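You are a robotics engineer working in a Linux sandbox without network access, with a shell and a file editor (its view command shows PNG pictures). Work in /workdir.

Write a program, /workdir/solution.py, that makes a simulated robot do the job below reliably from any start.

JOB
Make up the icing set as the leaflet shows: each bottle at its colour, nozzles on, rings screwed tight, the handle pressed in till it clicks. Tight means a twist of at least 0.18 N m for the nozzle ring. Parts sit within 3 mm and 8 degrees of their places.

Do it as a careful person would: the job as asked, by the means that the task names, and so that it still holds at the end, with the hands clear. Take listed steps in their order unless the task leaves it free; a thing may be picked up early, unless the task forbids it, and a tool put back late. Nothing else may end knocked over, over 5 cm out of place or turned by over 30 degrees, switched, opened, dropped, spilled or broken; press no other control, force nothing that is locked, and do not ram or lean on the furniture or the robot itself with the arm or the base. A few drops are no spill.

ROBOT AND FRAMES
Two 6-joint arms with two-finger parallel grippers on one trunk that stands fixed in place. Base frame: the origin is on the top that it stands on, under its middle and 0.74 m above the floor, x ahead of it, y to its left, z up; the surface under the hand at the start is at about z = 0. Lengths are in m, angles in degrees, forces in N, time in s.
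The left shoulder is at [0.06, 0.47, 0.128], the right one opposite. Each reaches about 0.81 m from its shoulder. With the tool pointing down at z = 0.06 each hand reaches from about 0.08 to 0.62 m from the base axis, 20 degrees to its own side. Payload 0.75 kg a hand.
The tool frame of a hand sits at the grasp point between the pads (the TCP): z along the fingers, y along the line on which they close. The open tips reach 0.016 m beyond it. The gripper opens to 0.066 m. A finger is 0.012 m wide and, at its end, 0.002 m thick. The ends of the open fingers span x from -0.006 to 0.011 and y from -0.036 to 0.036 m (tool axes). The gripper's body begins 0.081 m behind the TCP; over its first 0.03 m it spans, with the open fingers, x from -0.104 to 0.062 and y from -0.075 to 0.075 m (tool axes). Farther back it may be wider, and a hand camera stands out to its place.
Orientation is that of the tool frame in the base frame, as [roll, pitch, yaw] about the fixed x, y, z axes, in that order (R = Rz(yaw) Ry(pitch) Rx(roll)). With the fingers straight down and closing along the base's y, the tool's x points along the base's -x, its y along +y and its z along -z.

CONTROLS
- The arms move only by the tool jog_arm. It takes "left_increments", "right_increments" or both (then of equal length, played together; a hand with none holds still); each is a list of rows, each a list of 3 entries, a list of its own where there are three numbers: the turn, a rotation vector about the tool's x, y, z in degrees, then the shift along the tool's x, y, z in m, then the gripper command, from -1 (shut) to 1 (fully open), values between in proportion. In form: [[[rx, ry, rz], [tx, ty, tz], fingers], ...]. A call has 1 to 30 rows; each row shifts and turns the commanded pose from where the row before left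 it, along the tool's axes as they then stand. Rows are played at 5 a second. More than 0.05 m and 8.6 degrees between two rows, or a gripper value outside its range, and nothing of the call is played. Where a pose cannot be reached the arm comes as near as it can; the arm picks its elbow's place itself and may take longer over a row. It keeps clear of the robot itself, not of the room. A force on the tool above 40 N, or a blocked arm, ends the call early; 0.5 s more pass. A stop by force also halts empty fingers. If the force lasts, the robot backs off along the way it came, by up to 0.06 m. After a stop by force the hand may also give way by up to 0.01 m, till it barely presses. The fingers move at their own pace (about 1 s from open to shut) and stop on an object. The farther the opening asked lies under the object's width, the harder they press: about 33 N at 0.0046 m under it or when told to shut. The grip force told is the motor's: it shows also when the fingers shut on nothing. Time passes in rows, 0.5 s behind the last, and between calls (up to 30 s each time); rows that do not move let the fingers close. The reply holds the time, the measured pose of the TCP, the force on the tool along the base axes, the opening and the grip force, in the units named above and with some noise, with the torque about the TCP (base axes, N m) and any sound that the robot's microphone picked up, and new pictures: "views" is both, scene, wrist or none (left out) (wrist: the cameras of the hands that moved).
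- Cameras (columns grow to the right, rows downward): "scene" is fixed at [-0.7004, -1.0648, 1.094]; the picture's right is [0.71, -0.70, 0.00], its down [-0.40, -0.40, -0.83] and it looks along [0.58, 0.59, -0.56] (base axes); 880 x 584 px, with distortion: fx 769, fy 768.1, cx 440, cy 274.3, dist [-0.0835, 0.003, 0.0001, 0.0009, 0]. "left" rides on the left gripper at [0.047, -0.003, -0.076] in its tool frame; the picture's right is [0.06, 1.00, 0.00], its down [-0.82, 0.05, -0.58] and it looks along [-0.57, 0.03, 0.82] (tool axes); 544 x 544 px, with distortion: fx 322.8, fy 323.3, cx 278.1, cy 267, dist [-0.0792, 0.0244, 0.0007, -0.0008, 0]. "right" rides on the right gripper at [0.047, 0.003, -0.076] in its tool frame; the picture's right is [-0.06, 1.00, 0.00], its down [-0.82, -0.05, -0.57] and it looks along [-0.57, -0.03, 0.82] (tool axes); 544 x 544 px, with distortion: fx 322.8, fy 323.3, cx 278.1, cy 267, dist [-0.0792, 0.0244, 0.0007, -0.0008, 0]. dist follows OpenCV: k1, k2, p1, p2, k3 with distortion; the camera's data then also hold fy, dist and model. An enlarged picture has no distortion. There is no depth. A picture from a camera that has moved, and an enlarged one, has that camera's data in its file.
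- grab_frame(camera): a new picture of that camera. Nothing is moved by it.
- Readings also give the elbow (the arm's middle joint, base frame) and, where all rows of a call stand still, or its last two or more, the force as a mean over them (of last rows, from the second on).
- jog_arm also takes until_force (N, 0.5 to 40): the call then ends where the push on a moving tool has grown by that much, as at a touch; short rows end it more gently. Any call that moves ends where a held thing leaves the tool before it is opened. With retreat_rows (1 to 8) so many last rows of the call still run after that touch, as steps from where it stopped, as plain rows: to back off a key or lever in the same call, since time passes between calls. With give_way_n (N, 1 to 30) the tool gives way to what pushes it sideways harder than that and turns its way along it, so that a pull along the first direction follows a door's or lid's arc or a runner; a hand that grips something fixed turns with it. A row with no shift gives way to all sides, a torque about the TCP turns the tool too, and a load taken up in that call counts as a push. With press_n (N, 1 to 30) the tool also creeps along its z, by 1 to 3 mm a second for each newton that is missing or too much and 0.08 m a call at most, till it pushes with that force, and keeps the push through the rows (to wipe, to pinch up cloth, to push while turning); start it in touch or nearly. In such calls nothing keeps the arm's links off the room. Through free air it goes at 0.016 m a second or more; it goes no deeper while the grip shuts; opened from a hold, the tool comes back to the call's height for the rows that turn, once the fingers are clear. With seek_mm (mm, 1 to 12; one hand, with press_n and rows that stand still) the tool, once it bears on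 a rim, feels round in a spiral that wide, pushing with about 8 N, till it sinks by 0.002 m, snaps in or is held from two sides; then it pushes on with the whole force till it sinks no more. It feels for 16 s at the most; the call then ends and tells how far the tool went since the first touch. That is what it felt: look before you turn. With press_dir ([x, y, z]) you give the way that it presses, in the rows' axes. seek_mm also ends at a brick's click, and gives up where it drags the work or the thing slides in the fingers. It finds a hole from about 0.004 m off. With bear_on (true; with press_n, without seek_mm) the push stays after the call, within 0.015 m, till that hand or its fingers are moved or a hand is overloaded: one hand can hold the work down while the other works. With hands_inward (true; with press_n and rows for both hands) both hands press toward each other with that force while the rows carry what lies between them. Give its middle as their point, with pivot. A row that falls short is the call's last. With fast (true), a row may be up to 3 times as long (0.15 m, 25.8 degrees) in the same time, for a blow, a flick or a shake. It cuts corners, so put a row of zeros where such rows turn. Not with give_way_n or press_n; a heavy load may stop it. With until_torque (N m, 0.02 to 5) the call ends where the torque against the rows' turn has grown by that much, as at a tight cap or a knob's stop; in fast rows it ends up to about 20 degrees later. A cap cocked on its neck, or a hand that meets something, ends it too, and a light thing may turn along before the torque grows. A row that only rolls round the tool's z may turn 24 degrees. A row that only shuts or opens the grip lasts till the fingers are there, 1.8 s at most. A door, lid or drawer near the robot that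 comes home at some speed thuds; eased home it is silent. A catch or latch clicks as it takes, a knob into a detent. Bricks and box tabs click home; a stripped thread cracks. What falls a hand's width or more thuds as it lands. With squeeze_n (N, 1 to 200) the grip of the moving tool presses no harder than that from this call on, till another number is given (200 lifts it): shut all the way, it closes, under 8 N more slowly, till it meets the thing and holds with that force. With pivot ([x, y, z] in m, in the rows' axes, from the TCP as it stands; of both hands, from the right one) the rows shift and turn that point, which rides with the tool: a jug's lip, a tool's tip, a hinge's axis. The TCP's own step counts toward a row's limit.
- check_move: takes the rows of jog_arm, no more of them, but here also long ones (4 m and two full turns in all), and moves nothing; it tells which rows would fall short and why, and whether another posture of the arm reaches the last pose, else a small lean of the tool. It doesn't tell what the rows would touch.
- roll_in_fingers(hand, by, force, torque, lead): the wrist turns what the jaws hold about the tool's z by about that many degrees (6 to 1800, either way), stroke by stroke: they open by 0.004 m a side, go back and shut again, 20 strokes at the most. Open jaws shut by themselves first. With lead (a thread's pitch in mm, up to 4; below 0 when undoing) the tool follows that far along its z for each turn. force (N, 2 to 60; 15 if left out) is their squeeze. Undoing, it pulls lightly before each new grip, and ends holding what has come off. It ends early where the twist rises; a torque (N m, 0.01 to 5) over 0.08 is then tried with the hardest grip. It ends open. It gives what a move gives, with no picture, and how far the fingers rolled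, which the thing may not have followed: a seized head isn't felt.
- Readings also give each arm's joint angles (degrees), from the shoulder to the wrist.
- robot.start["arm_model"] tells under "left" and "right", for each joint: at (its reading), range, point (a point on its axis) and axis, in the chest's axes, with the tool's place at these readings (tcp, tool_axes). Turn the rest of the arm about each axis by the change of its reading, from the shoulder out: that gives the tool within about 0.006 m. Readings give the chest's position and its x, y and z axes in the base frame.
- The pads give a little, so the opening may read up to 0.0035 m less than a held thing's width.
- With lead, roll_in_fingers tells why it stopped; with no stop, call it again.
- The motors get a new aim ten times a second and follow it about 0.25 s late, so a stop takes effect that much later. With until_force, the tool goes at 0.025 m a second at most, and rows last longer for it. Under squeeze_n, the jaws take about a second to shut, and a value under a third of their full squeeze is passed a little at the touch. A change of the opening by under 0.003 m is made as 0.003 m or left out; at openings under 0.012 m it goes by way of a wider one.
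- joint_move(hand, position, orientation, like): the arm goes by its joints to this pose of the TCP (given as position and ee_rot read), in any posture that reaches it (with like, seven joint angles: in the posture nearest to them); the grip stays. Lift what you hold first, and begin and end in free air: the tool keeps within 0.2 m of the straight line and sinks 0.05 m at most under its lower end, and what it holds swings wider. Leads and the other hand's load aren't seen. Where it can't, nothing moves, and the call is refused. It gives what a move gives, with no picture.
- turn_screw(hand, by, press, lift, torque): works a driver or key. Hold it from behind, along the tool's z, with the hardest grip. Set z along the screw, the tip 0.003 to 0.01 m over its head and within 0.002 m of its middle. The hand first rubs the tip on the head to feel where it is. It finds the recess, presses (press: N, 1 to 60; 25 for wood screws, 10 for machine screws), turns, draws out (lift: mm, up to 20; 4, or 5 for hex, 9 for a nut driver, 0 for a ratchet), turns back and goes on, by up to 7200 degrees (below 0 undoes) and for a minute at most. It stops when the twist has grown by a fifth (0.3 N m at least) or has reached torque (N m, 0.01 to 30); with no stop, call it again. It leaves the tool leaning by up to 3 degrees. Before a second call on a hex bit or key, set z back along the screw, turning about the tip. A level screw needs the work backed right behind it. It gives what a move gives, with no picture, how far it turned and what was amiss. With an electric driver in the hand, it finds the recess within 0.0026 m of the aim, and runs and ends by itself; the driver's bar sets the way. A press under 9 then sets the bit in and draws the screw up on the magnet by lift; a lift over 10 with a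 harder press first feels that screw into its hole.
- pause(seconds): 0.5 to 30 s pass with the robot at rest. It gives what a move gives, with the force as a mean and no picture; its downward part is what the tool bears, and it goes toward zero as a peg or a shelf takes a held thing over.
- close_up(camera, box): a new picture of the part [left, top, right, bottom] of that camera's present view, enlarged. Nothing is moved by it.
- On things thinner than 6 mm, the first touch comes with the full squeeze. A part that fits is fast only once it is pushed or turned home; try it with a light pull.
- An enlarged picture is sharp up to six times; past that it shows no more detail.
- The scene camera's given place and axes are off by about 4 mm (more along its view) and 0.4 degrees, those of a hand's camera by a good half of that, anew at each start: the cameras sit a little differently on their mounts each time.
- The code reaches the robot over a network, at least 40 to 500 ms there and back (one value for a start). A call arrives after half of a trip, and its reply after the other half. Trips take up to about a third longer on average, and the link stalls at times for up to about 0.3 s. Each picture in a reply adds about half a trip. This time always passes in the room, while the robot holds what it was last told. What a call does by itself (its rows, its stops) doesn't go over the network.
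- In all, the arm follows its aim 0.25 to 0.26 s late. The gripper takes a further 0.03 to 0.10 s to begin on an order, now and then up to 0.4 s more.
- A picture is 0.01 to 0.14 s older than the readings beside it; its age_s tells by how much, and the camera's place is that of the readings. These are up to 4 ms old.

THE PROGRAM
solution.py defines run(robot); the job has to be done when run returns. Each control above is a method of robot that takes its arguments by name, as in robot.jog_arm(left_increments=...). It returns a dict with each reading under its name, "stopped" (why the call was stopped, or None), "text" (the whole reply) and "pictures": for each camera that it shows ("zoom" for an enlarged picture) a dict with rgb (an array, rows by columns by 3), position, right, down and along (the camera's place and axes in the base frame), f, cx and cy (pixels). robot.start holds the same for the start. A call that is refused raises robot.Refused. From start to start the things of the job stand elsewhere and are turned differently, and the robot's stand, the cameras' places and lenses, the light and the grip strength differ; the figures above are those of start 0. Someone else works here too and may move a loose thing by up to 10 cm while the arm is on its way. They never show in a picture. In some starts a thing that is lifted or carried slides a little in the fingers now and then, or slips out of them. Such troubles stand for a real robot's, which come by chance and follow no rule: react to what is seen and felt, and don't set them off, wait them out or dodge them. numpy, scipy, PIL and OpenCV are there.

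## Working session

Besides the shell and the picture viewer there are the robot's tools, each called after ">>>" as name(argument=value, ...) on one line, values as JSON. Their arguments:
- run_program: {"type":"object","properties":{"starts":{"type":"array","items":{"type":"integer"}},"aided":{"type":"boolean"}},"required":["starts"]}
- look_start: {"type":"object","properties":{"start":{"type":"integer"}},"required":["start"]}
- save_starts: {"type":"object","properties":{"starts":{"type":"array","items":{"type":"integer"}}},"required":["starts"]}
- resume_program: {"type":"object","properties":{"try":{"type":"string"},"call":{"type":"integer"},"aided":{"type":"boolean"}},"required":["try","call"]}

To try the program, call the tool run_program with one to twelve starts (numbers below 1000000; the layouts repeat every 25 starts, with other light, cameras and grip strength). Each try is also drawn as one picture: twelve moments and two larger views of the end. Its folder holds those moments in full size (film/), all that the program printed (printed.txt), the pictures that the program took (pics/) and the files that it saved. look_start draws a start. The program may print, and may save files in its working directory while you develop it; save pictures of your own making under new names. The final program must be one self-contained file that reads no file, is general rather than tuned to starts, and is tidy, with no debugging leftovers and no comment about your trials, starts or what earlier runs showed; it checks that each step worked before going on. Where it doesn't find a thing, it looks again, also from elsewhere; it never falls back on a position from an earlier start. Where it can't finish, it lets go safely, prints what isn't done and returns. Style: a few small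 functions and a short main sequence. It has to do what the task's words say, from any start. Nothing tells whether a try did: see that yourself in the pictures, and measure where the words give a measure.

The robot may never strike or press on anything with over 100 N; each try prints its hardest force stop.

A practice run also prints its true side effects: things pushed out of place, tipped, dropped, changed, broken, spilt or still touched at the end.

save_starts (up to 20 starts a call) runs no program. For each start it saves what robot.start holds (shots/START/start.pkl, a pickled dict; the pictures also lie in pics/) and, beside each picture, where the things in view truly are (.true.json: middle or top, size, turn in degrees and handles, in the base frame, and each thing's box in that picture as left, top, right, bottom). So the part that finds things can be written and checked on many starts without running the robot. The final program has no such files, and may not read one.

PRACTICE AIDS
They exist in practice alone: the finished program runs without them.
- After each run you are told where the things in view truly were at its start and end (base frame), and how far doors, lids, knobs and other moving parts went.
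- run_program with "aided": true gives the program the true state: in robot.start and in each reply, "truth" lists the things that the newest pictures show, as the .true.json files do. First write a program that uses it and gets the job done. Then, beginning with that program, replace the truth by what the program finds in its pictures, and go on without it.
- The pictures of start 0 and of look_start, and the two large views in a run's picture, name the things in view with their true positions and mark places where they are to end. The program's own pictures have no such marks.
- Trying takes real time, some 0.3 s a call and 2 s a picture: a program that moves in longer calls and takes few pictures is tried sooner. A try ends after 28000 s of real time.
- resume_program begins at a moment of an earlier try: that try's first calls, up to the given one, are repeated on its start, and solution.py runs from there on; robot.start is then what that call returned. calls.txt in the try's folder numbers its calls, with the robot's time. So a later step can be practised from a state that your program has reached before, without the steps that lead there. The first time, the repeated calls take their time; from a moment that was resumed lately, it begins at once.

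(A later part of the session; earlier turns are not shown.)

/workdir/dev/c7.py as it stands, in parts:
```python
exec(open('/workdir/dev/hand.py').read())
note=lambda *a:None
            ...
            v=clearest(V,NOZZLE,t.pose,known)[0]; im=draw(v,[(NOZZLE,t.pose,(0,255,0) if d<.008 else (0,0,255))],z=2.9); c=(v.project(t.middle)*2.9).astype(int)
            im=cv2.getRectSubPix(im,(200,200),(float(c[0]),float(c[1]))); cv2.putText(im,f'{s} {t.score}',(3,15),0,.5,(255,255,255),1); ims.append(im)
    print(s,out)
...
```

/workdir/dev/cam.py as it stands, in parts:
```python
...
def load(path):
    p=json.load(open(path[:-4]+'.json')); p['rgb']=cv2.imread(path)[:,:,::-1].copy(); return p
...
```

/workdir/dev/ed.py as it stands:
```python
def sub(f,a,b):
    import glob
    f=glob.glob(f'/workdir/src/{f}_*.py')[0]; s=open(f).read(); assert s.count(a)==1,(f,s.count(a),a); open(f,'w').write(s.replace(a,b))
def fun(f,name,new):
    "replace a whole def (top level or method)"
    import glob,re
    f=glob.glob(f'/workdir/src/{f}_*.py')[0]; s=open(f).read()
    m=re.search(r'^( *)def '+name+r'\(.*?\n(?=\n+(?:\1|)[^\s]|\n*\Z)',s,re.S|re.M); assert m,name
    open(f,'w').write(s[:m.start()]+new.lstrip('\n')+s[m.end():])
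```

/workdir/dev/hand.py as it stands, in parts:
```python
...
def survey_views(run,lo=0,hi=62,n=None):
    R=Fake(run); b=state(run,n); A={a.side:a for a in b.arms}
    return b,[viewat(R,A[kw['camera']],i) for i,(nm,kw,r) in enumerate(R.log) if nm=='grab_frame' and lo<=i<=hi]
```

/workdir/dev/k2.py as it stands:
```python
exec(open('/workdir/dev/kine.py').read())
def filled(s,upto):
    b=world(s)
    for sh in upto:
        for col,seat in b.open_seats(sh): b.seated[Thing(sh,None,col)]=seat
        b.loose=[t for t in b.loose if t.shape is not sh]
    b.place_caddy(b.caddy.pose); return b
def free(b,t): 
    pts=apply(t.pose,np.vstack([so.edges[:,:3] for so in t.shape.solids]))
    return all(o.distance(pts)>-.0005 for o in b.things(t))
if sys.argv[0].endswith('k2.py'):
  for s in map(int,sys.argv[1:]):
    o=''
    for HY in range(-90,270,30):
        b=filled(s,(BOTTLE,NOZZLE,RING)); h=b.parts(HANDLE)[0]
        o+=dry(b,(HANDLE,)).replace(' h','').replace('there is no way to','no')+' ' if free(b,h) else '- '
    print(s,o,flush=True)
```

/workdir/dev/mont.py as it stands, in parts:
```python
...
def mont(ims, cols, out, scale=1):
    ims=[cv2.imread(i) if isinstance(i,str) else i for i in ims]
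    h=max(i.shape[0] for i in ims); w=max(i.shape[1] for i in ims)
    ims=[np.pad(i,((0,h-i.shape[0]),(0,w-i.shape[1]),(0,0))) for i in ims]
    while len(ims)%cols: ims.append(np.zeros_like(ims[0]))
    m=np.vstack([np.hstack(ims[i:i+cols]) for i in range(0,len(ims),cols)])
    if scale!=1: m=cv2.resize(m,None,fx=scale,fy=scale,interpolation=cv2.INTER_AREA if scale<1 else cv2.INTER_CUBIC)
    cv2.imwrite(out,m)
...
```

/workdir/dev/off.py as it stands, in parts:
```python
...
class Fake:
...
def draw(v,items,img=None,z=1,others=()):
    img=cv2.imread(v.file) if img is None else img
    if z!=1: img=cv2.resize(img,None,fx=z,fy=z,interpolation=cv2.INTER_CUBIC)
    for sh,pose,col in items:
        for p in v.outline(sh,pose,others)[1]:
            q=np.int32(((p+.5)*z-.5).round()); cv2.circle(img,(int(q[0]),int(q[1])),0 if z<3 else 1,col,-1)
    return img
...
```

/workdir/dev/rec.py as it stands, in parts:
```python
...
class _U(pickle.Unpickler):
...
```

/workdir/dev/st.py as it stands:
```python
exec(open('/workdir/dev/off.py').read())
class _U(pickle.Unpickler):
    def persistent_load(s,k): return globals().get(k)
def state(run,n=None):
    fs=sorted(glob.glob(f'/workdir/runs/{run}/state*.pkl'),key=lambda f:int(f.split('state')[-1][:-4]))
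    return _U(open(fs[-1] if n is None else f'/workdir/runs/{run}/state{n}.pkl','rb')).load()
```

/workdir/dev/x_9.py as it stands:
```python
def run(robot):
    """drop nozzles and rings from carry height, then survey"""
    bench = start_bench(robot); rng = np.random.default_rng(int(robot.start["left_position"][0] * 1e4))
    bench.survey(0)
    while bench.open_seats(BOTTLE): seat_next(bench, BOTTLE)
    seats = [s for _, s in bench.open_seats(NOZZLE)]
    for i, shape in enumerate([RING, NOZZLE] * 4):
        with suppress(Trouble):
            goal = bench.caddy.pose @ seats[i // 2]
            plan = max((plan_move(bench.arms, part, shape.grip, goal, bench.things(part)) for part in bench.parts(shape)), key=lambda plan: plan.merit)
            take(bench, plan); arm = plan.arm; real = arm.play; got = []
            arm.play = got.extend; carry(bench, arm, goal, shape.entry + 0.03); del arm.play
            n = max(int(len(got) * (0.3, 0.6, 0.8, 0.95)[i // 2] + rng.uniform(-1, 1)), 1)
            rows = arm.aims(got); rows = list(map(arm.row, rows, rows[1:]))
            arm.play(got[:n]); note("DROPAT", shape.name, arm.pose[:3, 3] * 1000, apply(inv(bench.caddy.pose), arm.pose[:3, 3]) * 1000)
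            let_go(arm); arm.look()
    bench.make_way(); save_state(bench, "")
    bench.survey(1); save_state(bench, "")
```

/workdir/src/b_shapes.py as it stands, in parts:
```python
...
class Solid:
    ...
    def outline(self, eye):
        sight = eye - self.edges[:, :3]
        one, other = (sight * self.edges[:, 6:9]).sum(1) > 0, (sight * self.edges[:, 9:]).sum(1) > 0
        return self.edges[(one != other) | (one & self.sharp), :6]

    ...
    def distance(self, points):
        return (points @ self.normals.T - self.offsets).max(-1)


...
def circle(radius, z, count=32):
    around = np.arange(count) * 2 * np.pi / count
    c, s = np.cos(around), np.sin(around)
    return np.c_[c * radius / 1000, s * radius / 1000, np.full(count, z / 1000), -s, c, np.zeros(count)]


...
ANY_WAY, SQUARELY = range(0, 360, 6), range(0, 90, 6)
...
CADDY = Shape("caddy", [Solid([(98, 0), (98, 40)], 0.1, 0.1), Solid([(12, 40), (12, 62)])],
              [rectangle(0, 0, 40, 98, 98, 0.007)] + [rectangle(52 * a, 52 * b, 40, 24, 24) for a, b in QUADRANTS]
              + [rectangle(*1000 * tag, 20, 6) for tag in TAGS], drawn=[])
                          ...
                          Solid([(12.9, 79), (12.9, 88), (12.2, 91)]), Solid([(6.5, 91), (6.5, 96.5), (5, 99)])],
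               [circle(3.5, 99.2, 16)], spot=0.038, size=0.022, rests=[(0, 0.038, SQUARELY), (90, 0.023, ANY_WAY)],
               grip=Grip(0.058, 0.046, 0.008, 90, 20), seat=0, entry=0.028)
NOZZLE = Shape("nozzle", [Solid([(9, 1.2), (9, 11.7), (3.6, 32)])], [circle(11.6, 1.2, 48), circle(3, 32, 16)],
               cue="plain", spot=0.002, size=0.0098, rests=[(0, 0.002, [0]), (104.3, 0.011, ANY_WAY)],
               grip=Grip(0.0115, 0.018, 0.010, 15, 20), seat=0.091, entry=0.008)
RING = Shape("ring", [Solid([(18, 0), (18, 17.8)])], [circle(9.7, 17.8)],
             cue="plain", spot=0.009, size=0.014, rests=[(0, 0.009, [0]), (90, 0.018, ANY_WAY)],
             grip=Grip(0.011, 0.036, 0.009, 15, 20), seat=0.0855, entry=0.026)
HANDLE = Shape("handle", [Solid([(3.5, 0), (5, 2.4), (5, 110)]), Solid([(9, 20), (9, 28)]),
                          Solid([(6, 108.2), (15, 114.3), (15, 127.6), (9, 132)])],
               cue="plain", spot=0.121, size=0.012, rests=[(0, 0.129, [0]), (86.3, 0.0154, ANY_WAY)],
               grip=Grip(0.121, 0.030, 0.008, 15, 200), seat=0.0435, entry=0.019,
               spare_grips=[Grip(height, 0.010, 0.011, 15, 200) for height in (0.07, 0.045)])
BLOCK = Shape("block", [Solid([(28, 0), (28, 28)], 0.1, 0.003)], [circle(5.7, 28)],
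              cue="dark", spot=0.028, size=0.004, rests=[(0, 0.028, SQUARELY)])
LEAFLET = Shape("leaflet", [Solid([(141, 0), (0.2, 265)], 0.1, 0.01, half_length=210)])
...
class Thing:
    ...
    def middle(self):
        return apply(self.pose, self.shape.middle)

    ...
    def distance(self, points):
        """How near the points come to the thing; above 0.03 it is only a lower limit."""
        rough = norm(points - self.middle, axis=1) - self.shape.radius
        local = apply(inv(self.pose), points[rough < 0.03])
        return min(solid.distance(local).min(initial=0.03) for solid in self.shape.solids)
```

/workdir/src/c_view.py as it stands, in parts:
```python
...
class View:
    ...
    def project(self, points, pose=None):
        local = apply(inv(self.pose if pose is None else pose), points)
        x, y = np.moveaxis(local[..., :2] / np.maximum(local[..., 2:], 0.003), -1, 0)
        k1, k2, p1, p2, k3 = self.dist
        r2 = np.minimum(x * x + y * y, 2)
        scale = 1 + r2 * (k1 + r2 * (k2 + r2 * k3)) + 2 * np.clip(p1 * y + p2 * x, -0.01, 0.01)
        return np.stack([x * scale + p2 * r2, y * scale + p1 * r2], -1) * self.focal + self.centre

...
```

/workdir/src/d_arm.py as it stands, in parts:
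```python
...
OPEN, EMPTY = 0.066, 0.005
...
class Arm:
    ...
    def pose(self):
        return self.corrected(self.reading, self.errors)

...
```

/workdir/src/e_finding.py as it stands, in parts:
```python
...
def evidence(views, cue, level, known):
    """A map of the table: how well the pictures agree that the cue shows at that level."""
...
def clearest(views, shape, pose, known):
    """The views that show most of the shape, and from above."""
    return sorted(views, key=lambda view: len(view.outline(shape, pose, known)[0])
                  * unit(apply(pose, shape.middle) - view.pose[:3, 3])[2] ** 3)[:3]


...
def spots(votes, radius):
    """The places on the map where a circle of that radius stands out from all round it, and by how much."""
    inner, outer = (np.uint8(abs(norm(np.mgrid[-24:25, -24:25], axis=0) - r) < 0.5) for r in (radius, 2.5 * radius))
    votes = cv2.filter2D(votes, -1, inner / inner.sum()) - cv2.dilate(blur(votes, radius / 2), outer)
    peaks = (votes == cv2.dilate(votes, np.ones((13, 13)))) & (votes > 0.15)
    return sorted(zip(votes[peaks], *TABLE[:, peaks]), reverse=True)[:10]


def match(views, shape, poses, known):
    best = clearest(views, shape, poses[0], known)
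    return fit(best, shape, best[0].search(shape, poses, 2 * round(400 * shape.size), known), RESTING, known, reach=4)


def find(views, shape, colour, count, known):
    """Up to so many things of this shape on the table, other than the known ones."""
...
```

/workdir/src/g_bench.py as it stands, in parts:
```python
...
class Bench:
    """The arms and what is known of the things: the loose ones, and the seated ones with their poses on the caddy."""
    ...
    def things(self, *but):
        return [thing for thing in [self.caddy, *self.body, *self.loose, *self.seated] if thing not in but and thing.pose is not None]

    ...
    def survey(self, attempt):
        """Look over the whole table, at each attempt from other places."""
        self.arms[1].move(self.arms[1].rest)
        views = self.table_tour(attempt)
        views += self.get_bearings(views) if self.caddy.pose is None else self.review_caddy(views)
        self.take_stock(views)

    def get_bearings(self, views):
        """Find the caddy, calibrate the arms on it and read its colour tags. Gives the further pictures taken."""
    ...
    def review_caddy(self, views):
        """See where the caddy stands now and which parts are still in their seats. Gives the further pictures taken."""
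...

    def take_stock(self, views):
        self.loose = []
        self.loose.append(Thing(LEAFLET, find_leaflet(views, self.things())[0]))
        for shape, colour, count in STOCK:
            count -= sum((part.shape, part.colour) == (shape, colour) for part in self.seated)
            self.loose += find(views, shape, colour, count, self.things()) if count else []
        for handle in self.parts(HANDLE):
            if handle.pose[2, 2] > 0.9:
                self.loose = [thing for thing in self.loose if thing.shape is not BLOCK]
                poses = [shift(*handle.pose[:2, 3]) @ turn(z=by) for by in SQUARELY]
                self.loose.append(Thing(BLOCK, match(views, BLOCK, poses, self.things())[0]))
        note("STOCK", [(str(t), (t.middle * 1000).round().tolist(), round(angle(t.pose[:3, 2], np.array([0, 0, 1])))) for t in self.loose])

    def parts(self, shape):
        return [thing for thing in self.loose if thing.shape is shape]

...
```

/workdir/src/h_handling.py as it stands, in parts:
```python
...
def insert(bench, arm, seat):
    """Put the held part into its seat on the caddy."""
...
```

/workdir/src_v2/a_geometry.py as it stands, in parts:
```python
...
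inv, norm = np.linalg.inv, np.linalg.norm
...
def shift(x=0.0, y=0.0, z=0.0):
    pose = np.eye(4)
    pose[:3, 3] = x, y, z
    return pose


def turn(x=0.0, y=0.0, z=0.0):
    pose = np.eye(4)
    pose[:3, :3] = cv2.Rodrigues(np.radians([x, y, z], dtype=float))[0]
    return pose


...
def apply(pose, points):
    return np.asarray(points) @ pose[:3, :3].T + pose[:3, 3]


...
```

View /tmp/m.png

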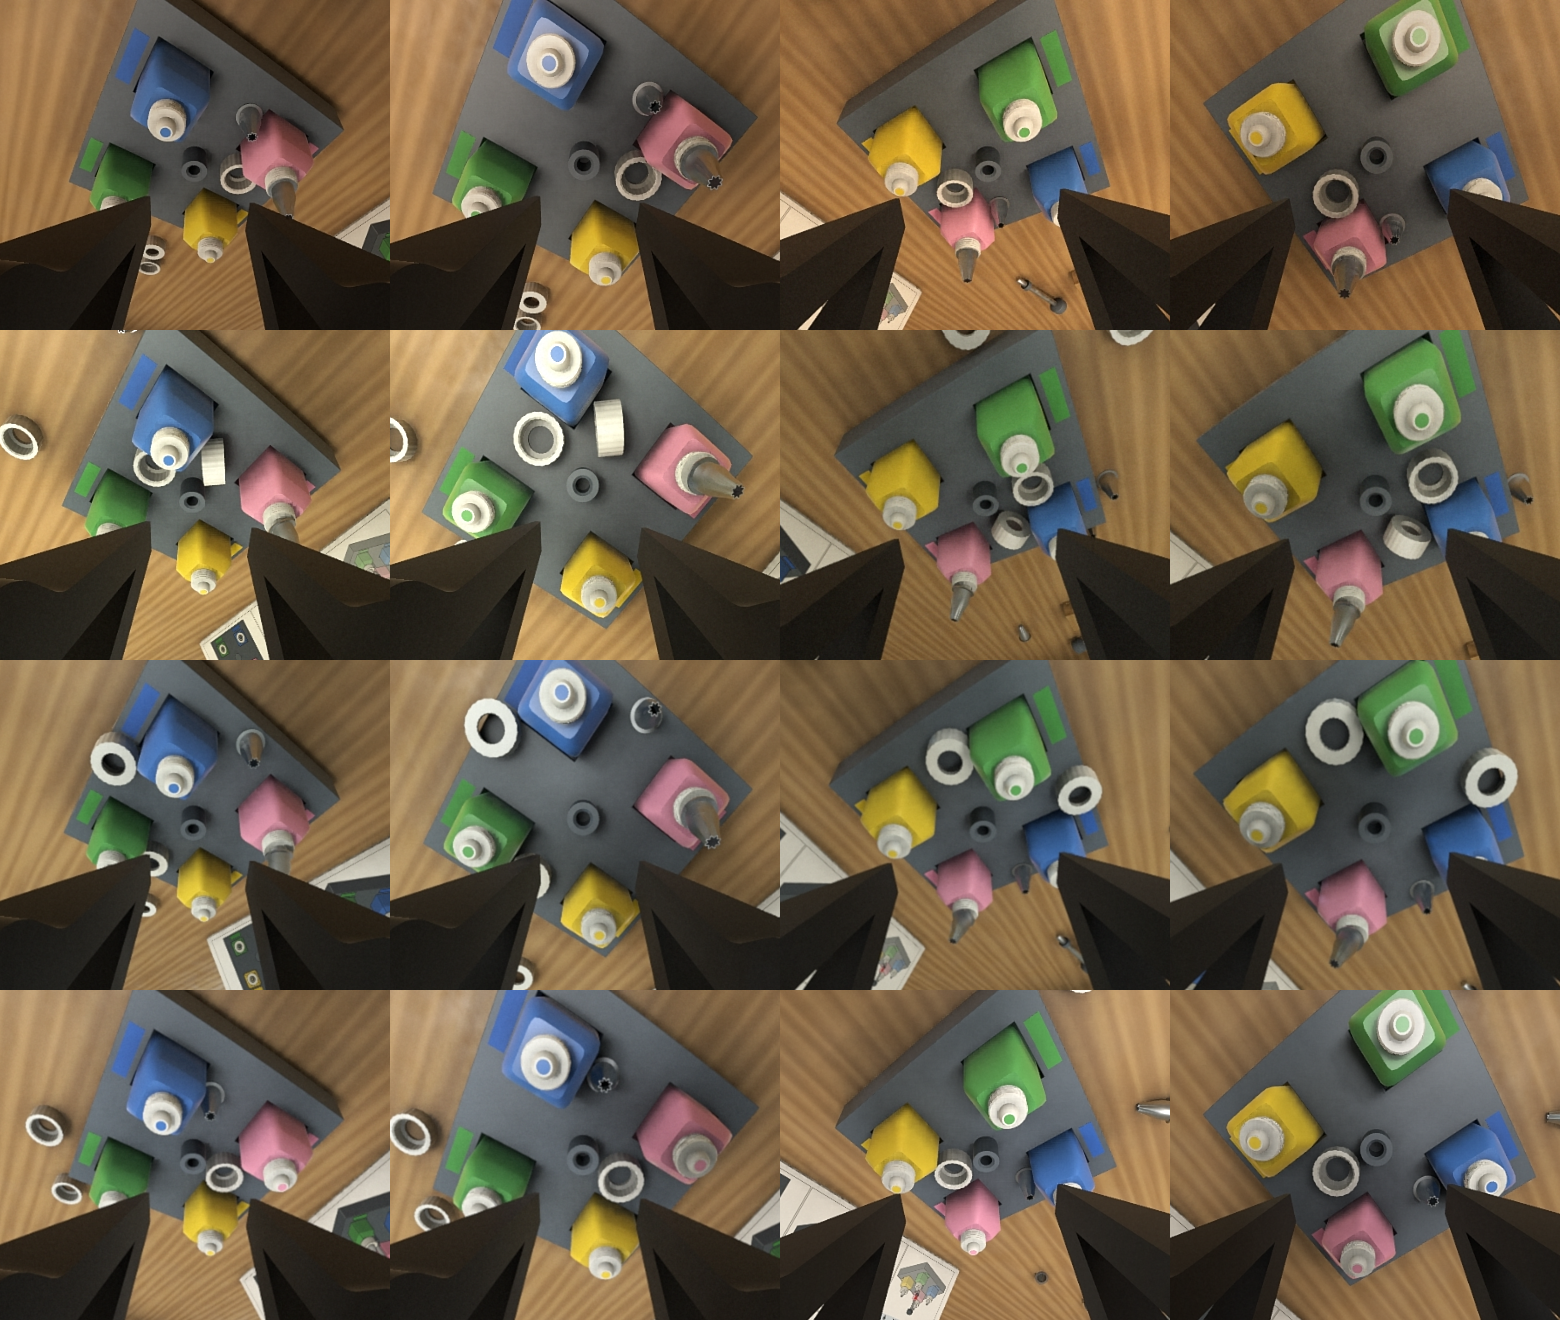

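```bash
cd /workdir
ls runs/026_start12/*.pkl runs/026_start13/*.pkl runs/026_start14/*.pkl runs/026_start15/*.pkl | grep state | tr '\n' ' '; cat > dev/c8.py <<'E'
exec(open('/workdir/dev/hand.py').read())
note=lambda *a:None
def last_survey(run):
    ns=sorted(int(f.split('state')[-1][:-4]) for f in glob.glob(f'/workdir/runs/{run}/state*.pkl')); return survey_views(run,ns[-2],ns[-1])
if sys.argv[0].endswith('c8.py'):
  RING.rests.append((180,.009,[0])); ims=[]
  for s in (12,13,15):
    b,V=last_survey(f'026_start{s}'); known=[t for t in b.things() if t.shape not in (NOZZLE,RING)]
    RING.marks=[circle(9.7,17.8),circle(14.3,0)]
    for t in find(V,RING,None,9,known):
        o=[]
        for tilt,r in ((0,14),(180,13),(180,13.5),(180,14),(180,14.5),(180,15)):
            RING.marks=[circle(9.7,17.8),circle(r,0)]
            o.append(round(float(match(V,RING,[shift(*t.middle)@turn(y=tilt)@shift(z=-.009)],known)[1]),2))
        print(s,t.score,(t.middle*1000).round(),round(t.pose[2,2]),o); RING.marks=[circle(9.7,17.8),circle(14.3,0)]
        v=clearest(V,RING,t.pose,known)[0]; im=draw(v,[(RING,t.pose,(0,0,255))],z=2.9); c=(v.project(t.middle)*2.9)
        im=cv2.getRectSubPix(im,(180,180),(float(c[0]),float(c[1]))); cv2.putText(im,f'{s} {t.score}',(3,15),0,.5,(255,255,255),1); ims.append(im)
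  mont(ims,8,'/tmp/m.png',1)
E
python3 dev/c8.py
```

```text
runs/026_start12/state389.pkl runs/026_start12/state431.pkl runs/026_start13/state389.pkl runs/026_start13/state431.pkl runs/026_start14/state401.pkl runs/026_start14/state443.pkl runs/026_start15/state386.pkl runs/026_start15/state428.pkl 12 1.33 [97. 79.  9.] -1 [0.78, 0.94, 0.93, 0.92, 0.85, 0.8]
12 1.25 [ 329. -223.   10.] 1 [0.97, 0.75, 0.75, 0.75, 0.75, 0.75]
12 1.05 [ 340. -266.   10.] -1 [0.54, 0.89, 0.93, 0.88, 0.83, 0.79]
12 0.74 [263. 166.  18.] 0 [0.33, 0.33, 0.3, 0.3, 0.33, 0.32]
13 1.36 [263. -48.  10.] 1 [0.9, 0.72, 0.72, 0.72, 0.73, 0.72]
13 1.29 [155.   5.   9.] -1 [0.83, 0.91, 0.94, 0.88, 0.82, 0.76]
13 0.86 [398. 407.  18.] 0 [0.51, 0.46, 0.48, 0.5, 0.48, 0.51]
13 0.72 [204. 139.  18.] 0 [0.49, 0.44, 0.45, 0.46, 0.48, 0.42]
13 0.72 [238. 187.  18.] 0 [0.42, 0.39, 0.42, 0.41, 0.39, 0.38]
15 1.33 [ 229. -193.    8.] -1 [0.82, 0.87, 0.93, 0.92, 0.86, 0.8]
15 1.31 [ 42. 105.   9.] -1 [0.8, 0.91, 0.93, 0.91, 0.83, 0.77]
15 1.28 [ 189. -114.    9.] -1 [0.77, 0.86, 0.89, 0.86, 0.81, 0.76]
```

View /tmp/m.png

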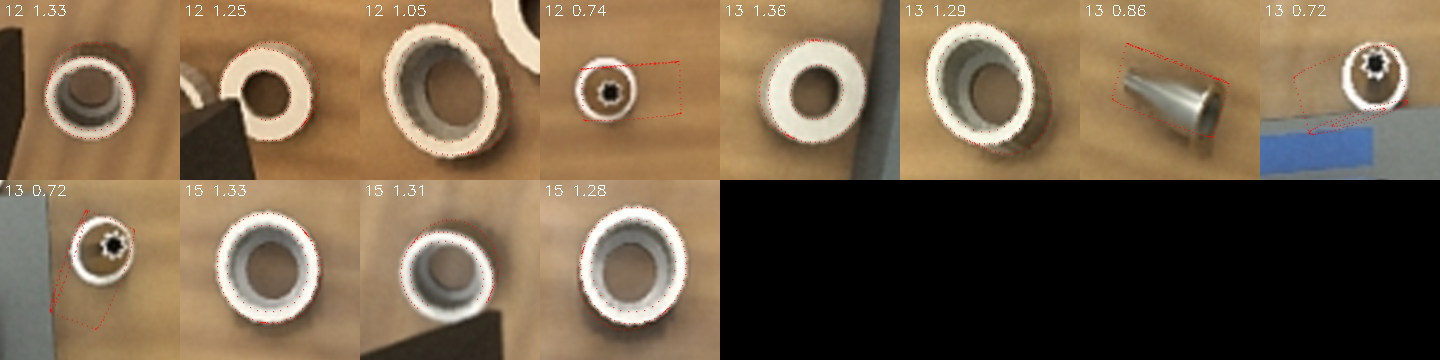

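```bash
cd /workdir && python3 - <<'E'
import sys; sys.path.insert(0,'dev')
from ed import *
sub('b','[circle(9.7, 17.8)]','[circle(9.7, 17.8), circle(13.5, 0)]')
sub('b','(90, 0.018, ANY_WAY)]','(90, 0.018, ANY_WAY), (180, 0.009, [0])]')
E
cat > dev/c9.py <<'E'
exec(open('/workdir/dev/c8.py').read())
ims=[]
for run in sys.argv[2:]:
    b,V=last_survey(run) if run[:3]=='026' else survey_views(run,305,349,349)
    known=[b.caddy,*b.seated]
    G=np.mgrid[-.09:.091:.012,-.09:.091:.012,.048:.049].reshape(3,-1).T; G=[p for p in apply(b.caddy.pose,G) if all(t.distance(p[None])>.006 for t in known)]
    V=sorted(V,key=lambda v:-len(v.outline(CADDY,b.caddy.pose)[0]))[:10]
    for shape in (RING,NOZZLE):
        t0=time.time(); C=[]
        for tilt,level,turns in shape.rests:
            for x,y,_ in G:
                poses=[shift(x,y,level+.04)@turn(z=by)@turn(y=tilt)@shift(z=-shape.spot) for by in turns[::2]]
                pose,q=match(V,shape,poses,known); C.append((q,Thing(shape,pose)))
        F=[]
        for q,t in sorted(C,key=lambda c:-c[0]):
            if len(F)<4 and all(o.distance(apply(t.pose,shape.corners))>-.003 for o in known) and all(norm(o.middle-t.middle)>1.2*shape.radius for o in F): t.q=q; F.append(t)
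        print(run,shape.name,len(G),round(time.time()-t0),[(round(float(t.q),2),round(t.pose[2,2])) for t in F],flush=True)
        for t in F:
            v=clearest(V,shape,t.pose,known)[0]; im=draw(v,[(shape,t.pose,(0,0,255))],z=2.5,others=known); c=(v.project(t.middle)*2.5)
            im=cv2.getRectSubPix(im,(180,180),(float(c[0]),float(c[1]))); cv2.putText(im,f'{t.q:.2f}',(3,15),0,.5,(255,255,255),1); ims.append(im)
        known+=[t for t in F if t.q>.7]
mont(ims,8,sys.argv[1],1)
E
(python3 dev/c9.py /tmp/a.png 026_start12 026_start13 024_start3 & python3 dev/c9.py /tmp/b.png 026_start14 026_start15; wait); python3 -c "
import cv2,numpy as np; cv2.imwrite('/tmp/m.png',np.vstack([cv2.imread('/tmp/a.png'),cv2.imread('/tmp/b.png')]))"
```

```text
026_start12 ring 154 24 [(0.97, -1), (0.68, 0), (0.59, 0), (0.54, 0)]
026_start14 ring 156 24 [(0.9, 1), (0.88, 1), (0.6, 0), (0.54, 0)]
026_start12 nozzle 154 17 [(0.77, 1), (0.53, 0), (0.51, 1), (0.51, 0)]
026_start14 nozzle 156 18 [(0.71, 1), (0.57, 1), (0.51, 0), (0.5, 1)]
026_start13 ring 155 23 [(0.94, 0), (0.94, -1), (0.7, 0), (0.61, 0)]
026_start15 ring 155 23 [(0.97, -1), (0.65, 0), (0.6, 0), (0.55, 0)]
026_start15 nozzle 155 17 [(0.72, 1), (0.57, 1), (0.56, 0), (0.53, 0)]
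026_start13 nozzle 155 17 [(0.48, 1), (0.46, 0), (0.46, 1), (0.46, 0)]
024_start3 ring 156 25 [(0.59, 0), (0.48, 0), (0.46, 0), (0.42, 0)]
024_start3 nozzle 156 17 [(0.63, 0), (0.55, 0), (0.49, 1), (0.46, 0)]
```

View /tmp/m.png

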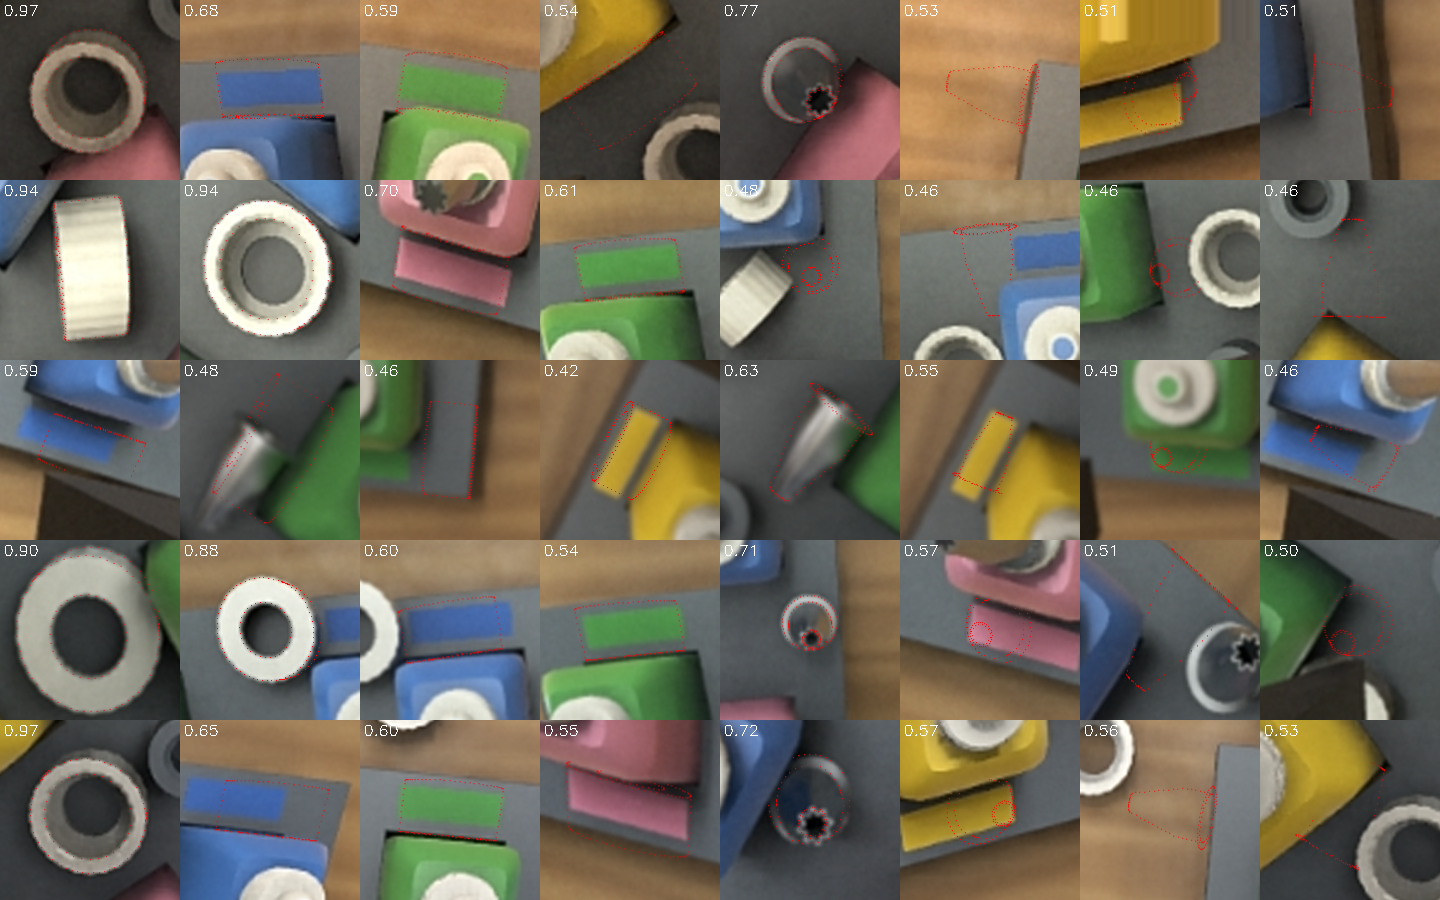

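```bash
cd /workdir && python3 - <<'E'
import sys; sys.path.insert(0,'dev')
from ed import *
fun('e','find','''
def find(views, shape, colour, count, known, ledge):
    """Up to so many things of this shape, other than the known ones, on the table or on the points of the ledge."""
    candidates, found = [], []
    for tilt, level, turns in shape.rests:
        places = [(votes, x, y, 0) for votes, x, y in spots(evidence(views, colour or shape.cue, level, known), shape.size / 0.0025)]
        for votes, x, y, z in places + [(0.3, *point) for point in ledge]:
            poses = [shift(x, y, z + level) @ turn(z=by) @ turn(y=tilt) @ shift(z=-shape.spot) for by in turns]
            pose, quality = match(views, shape, poses, known)
            if quality > shape.shows:
                candidates.append((quality + min(votes, 0.45), Thing(shape, pose, colour)))
                candidates[-1][1].score = "%.2f+%.2f" % (quality, votes)
    for _, thing in sorted(candidates, key=lambda candidate: -candidate[0]):
        if (all(other.distance(thing.middle[None]) > 0.002 for other in known)
                and all(norm(other.middle - thing.middle) > 1.2 * shape.radius for other in found)):
            found.append(thing)
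    note("find", shape.name, *[t.score for t in found])
    return found[:count]
''')
sub('b','spot=0.038, size=0.022,','spot=0.038, size=0.022, shows=0.5,')
sub('b','size=0.0098,','size=0.0098, shows=0.5,')
sub('b','size=0.014,','size=0.014, shows=0.65,')
sub('b','size=0.012,','size=0.012, shows=0.5,')
sub('b','size=0.004,','size=0.004, shows=0.4,')
sub('g','''        views += self.get_bearings(views) if self.caddy.pose is None else self.review_caddy(views)
        self.take_stock(views)
''','''        if self.caddy.pose is None:
            self.take_stock(views + self.get_bearings(views), [])
        else:
            self.take_stock(views + self.review_caddy(views), self.bare_top())
''')
sub('g','''    def take_stock(self, views):
''','''    def bare_top(self):
        """Points on the caddy where a fallen part may have come to lie."""
        points = apply(self.caddy.pose, np.mgrid[-0.09:0.091:0.012, -0.09:0.091:0.012, 0.04:0.041].reshape(3, -1).T)
        return [point for point in points if all(part.distance(point[None]) > 0.006 for part in self.seated)]

    def take_stock(self, views, ledge):
''')
sub('g','''            self.loose += find(views, shape, colour, count, self.things()) if count else []
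''','''            places = ledge if self.last_taken == (shape, colour) else []
            self.loose += find(views, shape, colour, count, self.things(), ledge if shape in (RING, NOZZLE) else []) if count else []
''')
sub('g',"""            places = ledge if self.last_taken == (shape, colour) else []
""","")
E
cat > dev/d1.py <<'E'
exec(open('/workdir/dev/c8.py').read())
class _P(pickle.Pickler):
    def persistent_id(s, o):
        if isinstance(o, Shape): return [k for k, v in globals().items() if v is o][0]
        if isinstance(o, Fake): return '_R'
        if isinstance(o, type) and o.__name__ in ('Bench', 'Arm', 'Thing', 'Plan'): return o.__name__
def note(*a):
    if a[0]=='find': O.append(' '.join(a[1:]))
for run in sys.argv[1:]:
    b,V=last_survey(run) if run[:3]=='026' else survey_views(run,305,349,349); O=[]; b.body=Bench(Fake('010_start0')).body
    t=time.time(); b.take_stock(V,b.bare_top()); print(run,round(time.time()-t),O,[(t.shape.name[0],round(t.middle[2]*1000),round(t.pose[2,2])) for t in b.loose if t.shape in (RING,NOZZLE)],[p.shape.name[0] for p in b.seated],flush=True)
    _P(open(f'/tmp/{run}.pkl','wb')).dump(b)
E
(python3 dev/d1.py 026_start12 026_start13 024_start3 & python3 dev/d1.py 026_start14 026_start15; wait); grep -h "seat nozzle" runs/026*/notes.txt
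```

```text
026_start12 72 ['ring 0.93+0.56 0.96+0.30 0.97+0.29 0.93+0.21 0.67+0.30', 'handle 0.73+0.36', 'block 0.93+0.65', 'nozzle 0.86+0.51 0.76+0.30 0.76+0.25 0.58+0.30 0.58+0.30 0.56+0.30 0.56+0.30 0.55+0.30 0.53+0.30 0.51+0.30 0.50+0.30 0.50+0.30'] [('r', 8, -1), ('r', 49, -1), ('r', 10, 1), ('r', 10, -1), ('n', 17, 1), ('n', 56, 1), ('n', 8, 0), ('n', 48, 0)] ['b', 'b', 'b', 'b']
026_start14 72 ['ring 0.90+0.74 0.90+0.78 0.90+0.30 0.86+0.30', 'handle 0.73+0.29', 'block 0.92+0.83', 'nozzle 0.71+0.30 0.59+0.34 0.60+0.30 0.57+0.30 0.56+0.30 0.54+0.31 0.53+0.30 0.52+0.30 0.52+0.30 0.51+0.30 0.51+0.30'] [('r', 10, 1), ('r', 10, 1), ('r', 49, 1), ('r', 50, 1), ('n', 57, 1), ('n', 7, 0), ('n', 48, 0), ('n', 57, 1)] ['b', 'b', 'b', 'b']
026_start13 71 ['ring 0.95+0.72 0.91+0.79 0.93+0.30 0.93+0.30 0.70+0.30', 'handle', 'block 0.90+0.74', 'nozzle 0.75+0.50 0.74+0.43 0.63+0.30 0.62+0.30 0.60+0.30 0.55+0.30 0.56+0.30 0.55+0.30 0.54+0.30 0.51+0.30'] [('r', 9, -1), ('r', 10, 1), ('r', 59, 0), ('r', 49, -1), ('n', 16, 1), ('n', 17, 1), ('n', 56, 1), ('n', 48, 0)] ['b', 'b', 'b', 'b']
026_start15 71 ['ring 0.93+0.69 0.92+0.64 0.90+0.64 0.97+0.30', 'handle 0.64+0.31', 'block 0.89+0.65', 'nozzle 0.72+0.30 0.68+0.30 0.68+0.24 0.58+0.30 0.58+0.30 0.56+0.30 0.53+0.30 0.53+0.30 0.52+0.30 0.52+0.30 0.54+0.26'] [('r', 8, -1), ('r', 9, -1), ('r', 9, -1), ('r', 49, -1), ('n', 56, 1), ('n', 6, 0), ('n', 7, 0), ('n', 56, 1)] ['b', 'b', 'b', 'b']
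024_start3 73 ['ring 0.88+0.59 0.88+0.61 0.86+0.73 0.86+0.73', 'handle 0.72+0.73', 'block', 'nozzle 0.58+0.53 0.66+0.30 0.61+0.30 0.54+0.30 0.52+0.30'] [('r', 10, 1), ('r', 9, 1), ('r', 10, 1), ('r', 10, 1), ('n', 16, 1), ('n', 48, 0)] ['b', 'b', 'b', 'b', 'n', 'n']
```

```bash
cd /workdir && grep -h "find handle" runs/026*/notes.txt | tr '\n' ' '; cat > dev/d2.py <<'E'
exec(open('/workdir/dev/c8.py').read())
ims=[]
def show(V,shape,pose,known,txt,z=3,w=200):
    for v in clearest(V,shape,pose,known):
        im=draw(v,[(shape,pose,(0,0,255))],z=z-.01,others=known); c=(v.project(apply(pose,shape.middle))*z)
        im=cv2.getRectSubPix(im,(w,w),(float(c[0]),float(c[1]))); cv2.putText(im,txt,(3,15),0,.5,(255,255,255),1); ims.append(im)
if sys.argv[0].endswith('d2.py'):
  for run,items in (('026_start14',[(NOZZLE,1,144,207),(NOZZLE,1,265,291)]),('026_start13',[(NOZZLE,1,398,407),(HANDLE,1,265,486)]),('024_start3',[(NOZZLE,0,0,0)])):
    b,V=last_survey(run) if run[:3]=='026' else survey_views(run,305,349,349); b=_U(open(f'/tmp/{run}.pkl','rb')).load()
    for shape,k,x,y in items:
        known=[t for t in b.things() if t.shape not in (shape,NOZZLE,BLOCK)]; tilt,level,turns=shape.rests[k]
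        if x==0: x,y=b.parts(NOZZLE)[0].middle[:2]*1000
        S=spots(evidence(V,shape.cue,level,known),shape.size/.0025); v,X,Y=min(S,key=lambda s:np.hypot(s[1]*1000-x,s[2]*1000-y)) if S else (0,x/1000,y/1000)
        pose,q=match(V,shape,[shift(X,Y,level)@turn(z=by)@turn(y=tilt)@shift(z=-shape.spot) for by in turns],known); print(run,shape.name,round(v,2),X,Y,q)
        show(V,shape,pose,known,f'{q:.2f}',3 if shape is NOZZLE else 1.3)
  mont(ims,6,'/tmp/m.png',1)
E
python3 dev/d2.py
```

```text
[61] find handle [np.float64(0.98)] [430] find handle [np.float64(1.09), np.float64(0.75)] [61] find handle [np.float64(1.04)] [430] find handle [np.float64(0.83), np.float64(0.76)] [61] find handle [np.float64(0.99)] [442] find handle [np.float64(1.02), np.float64(0.78)] [61] find handle [np.float64(1.0)] [427] find handle [np.float64(0.94), np.float64(0.75)] 026_start14 nozzle 0.34 0.1325 0.20750000000000002 0.5886287625418061
026_start14 nozzle 0.3 0.255 0.2925 0.4696969696969697
026_start13 nozzle 0.32 0.395 0.4075000000000001 0.5406091370558376
026_start13 handle 0.37 0.3175 0.5025000000000001 0.4635108481262327
024_start3 nozzle 0.53 0.1375 0.20999999999999996 0.5818713450292398
```

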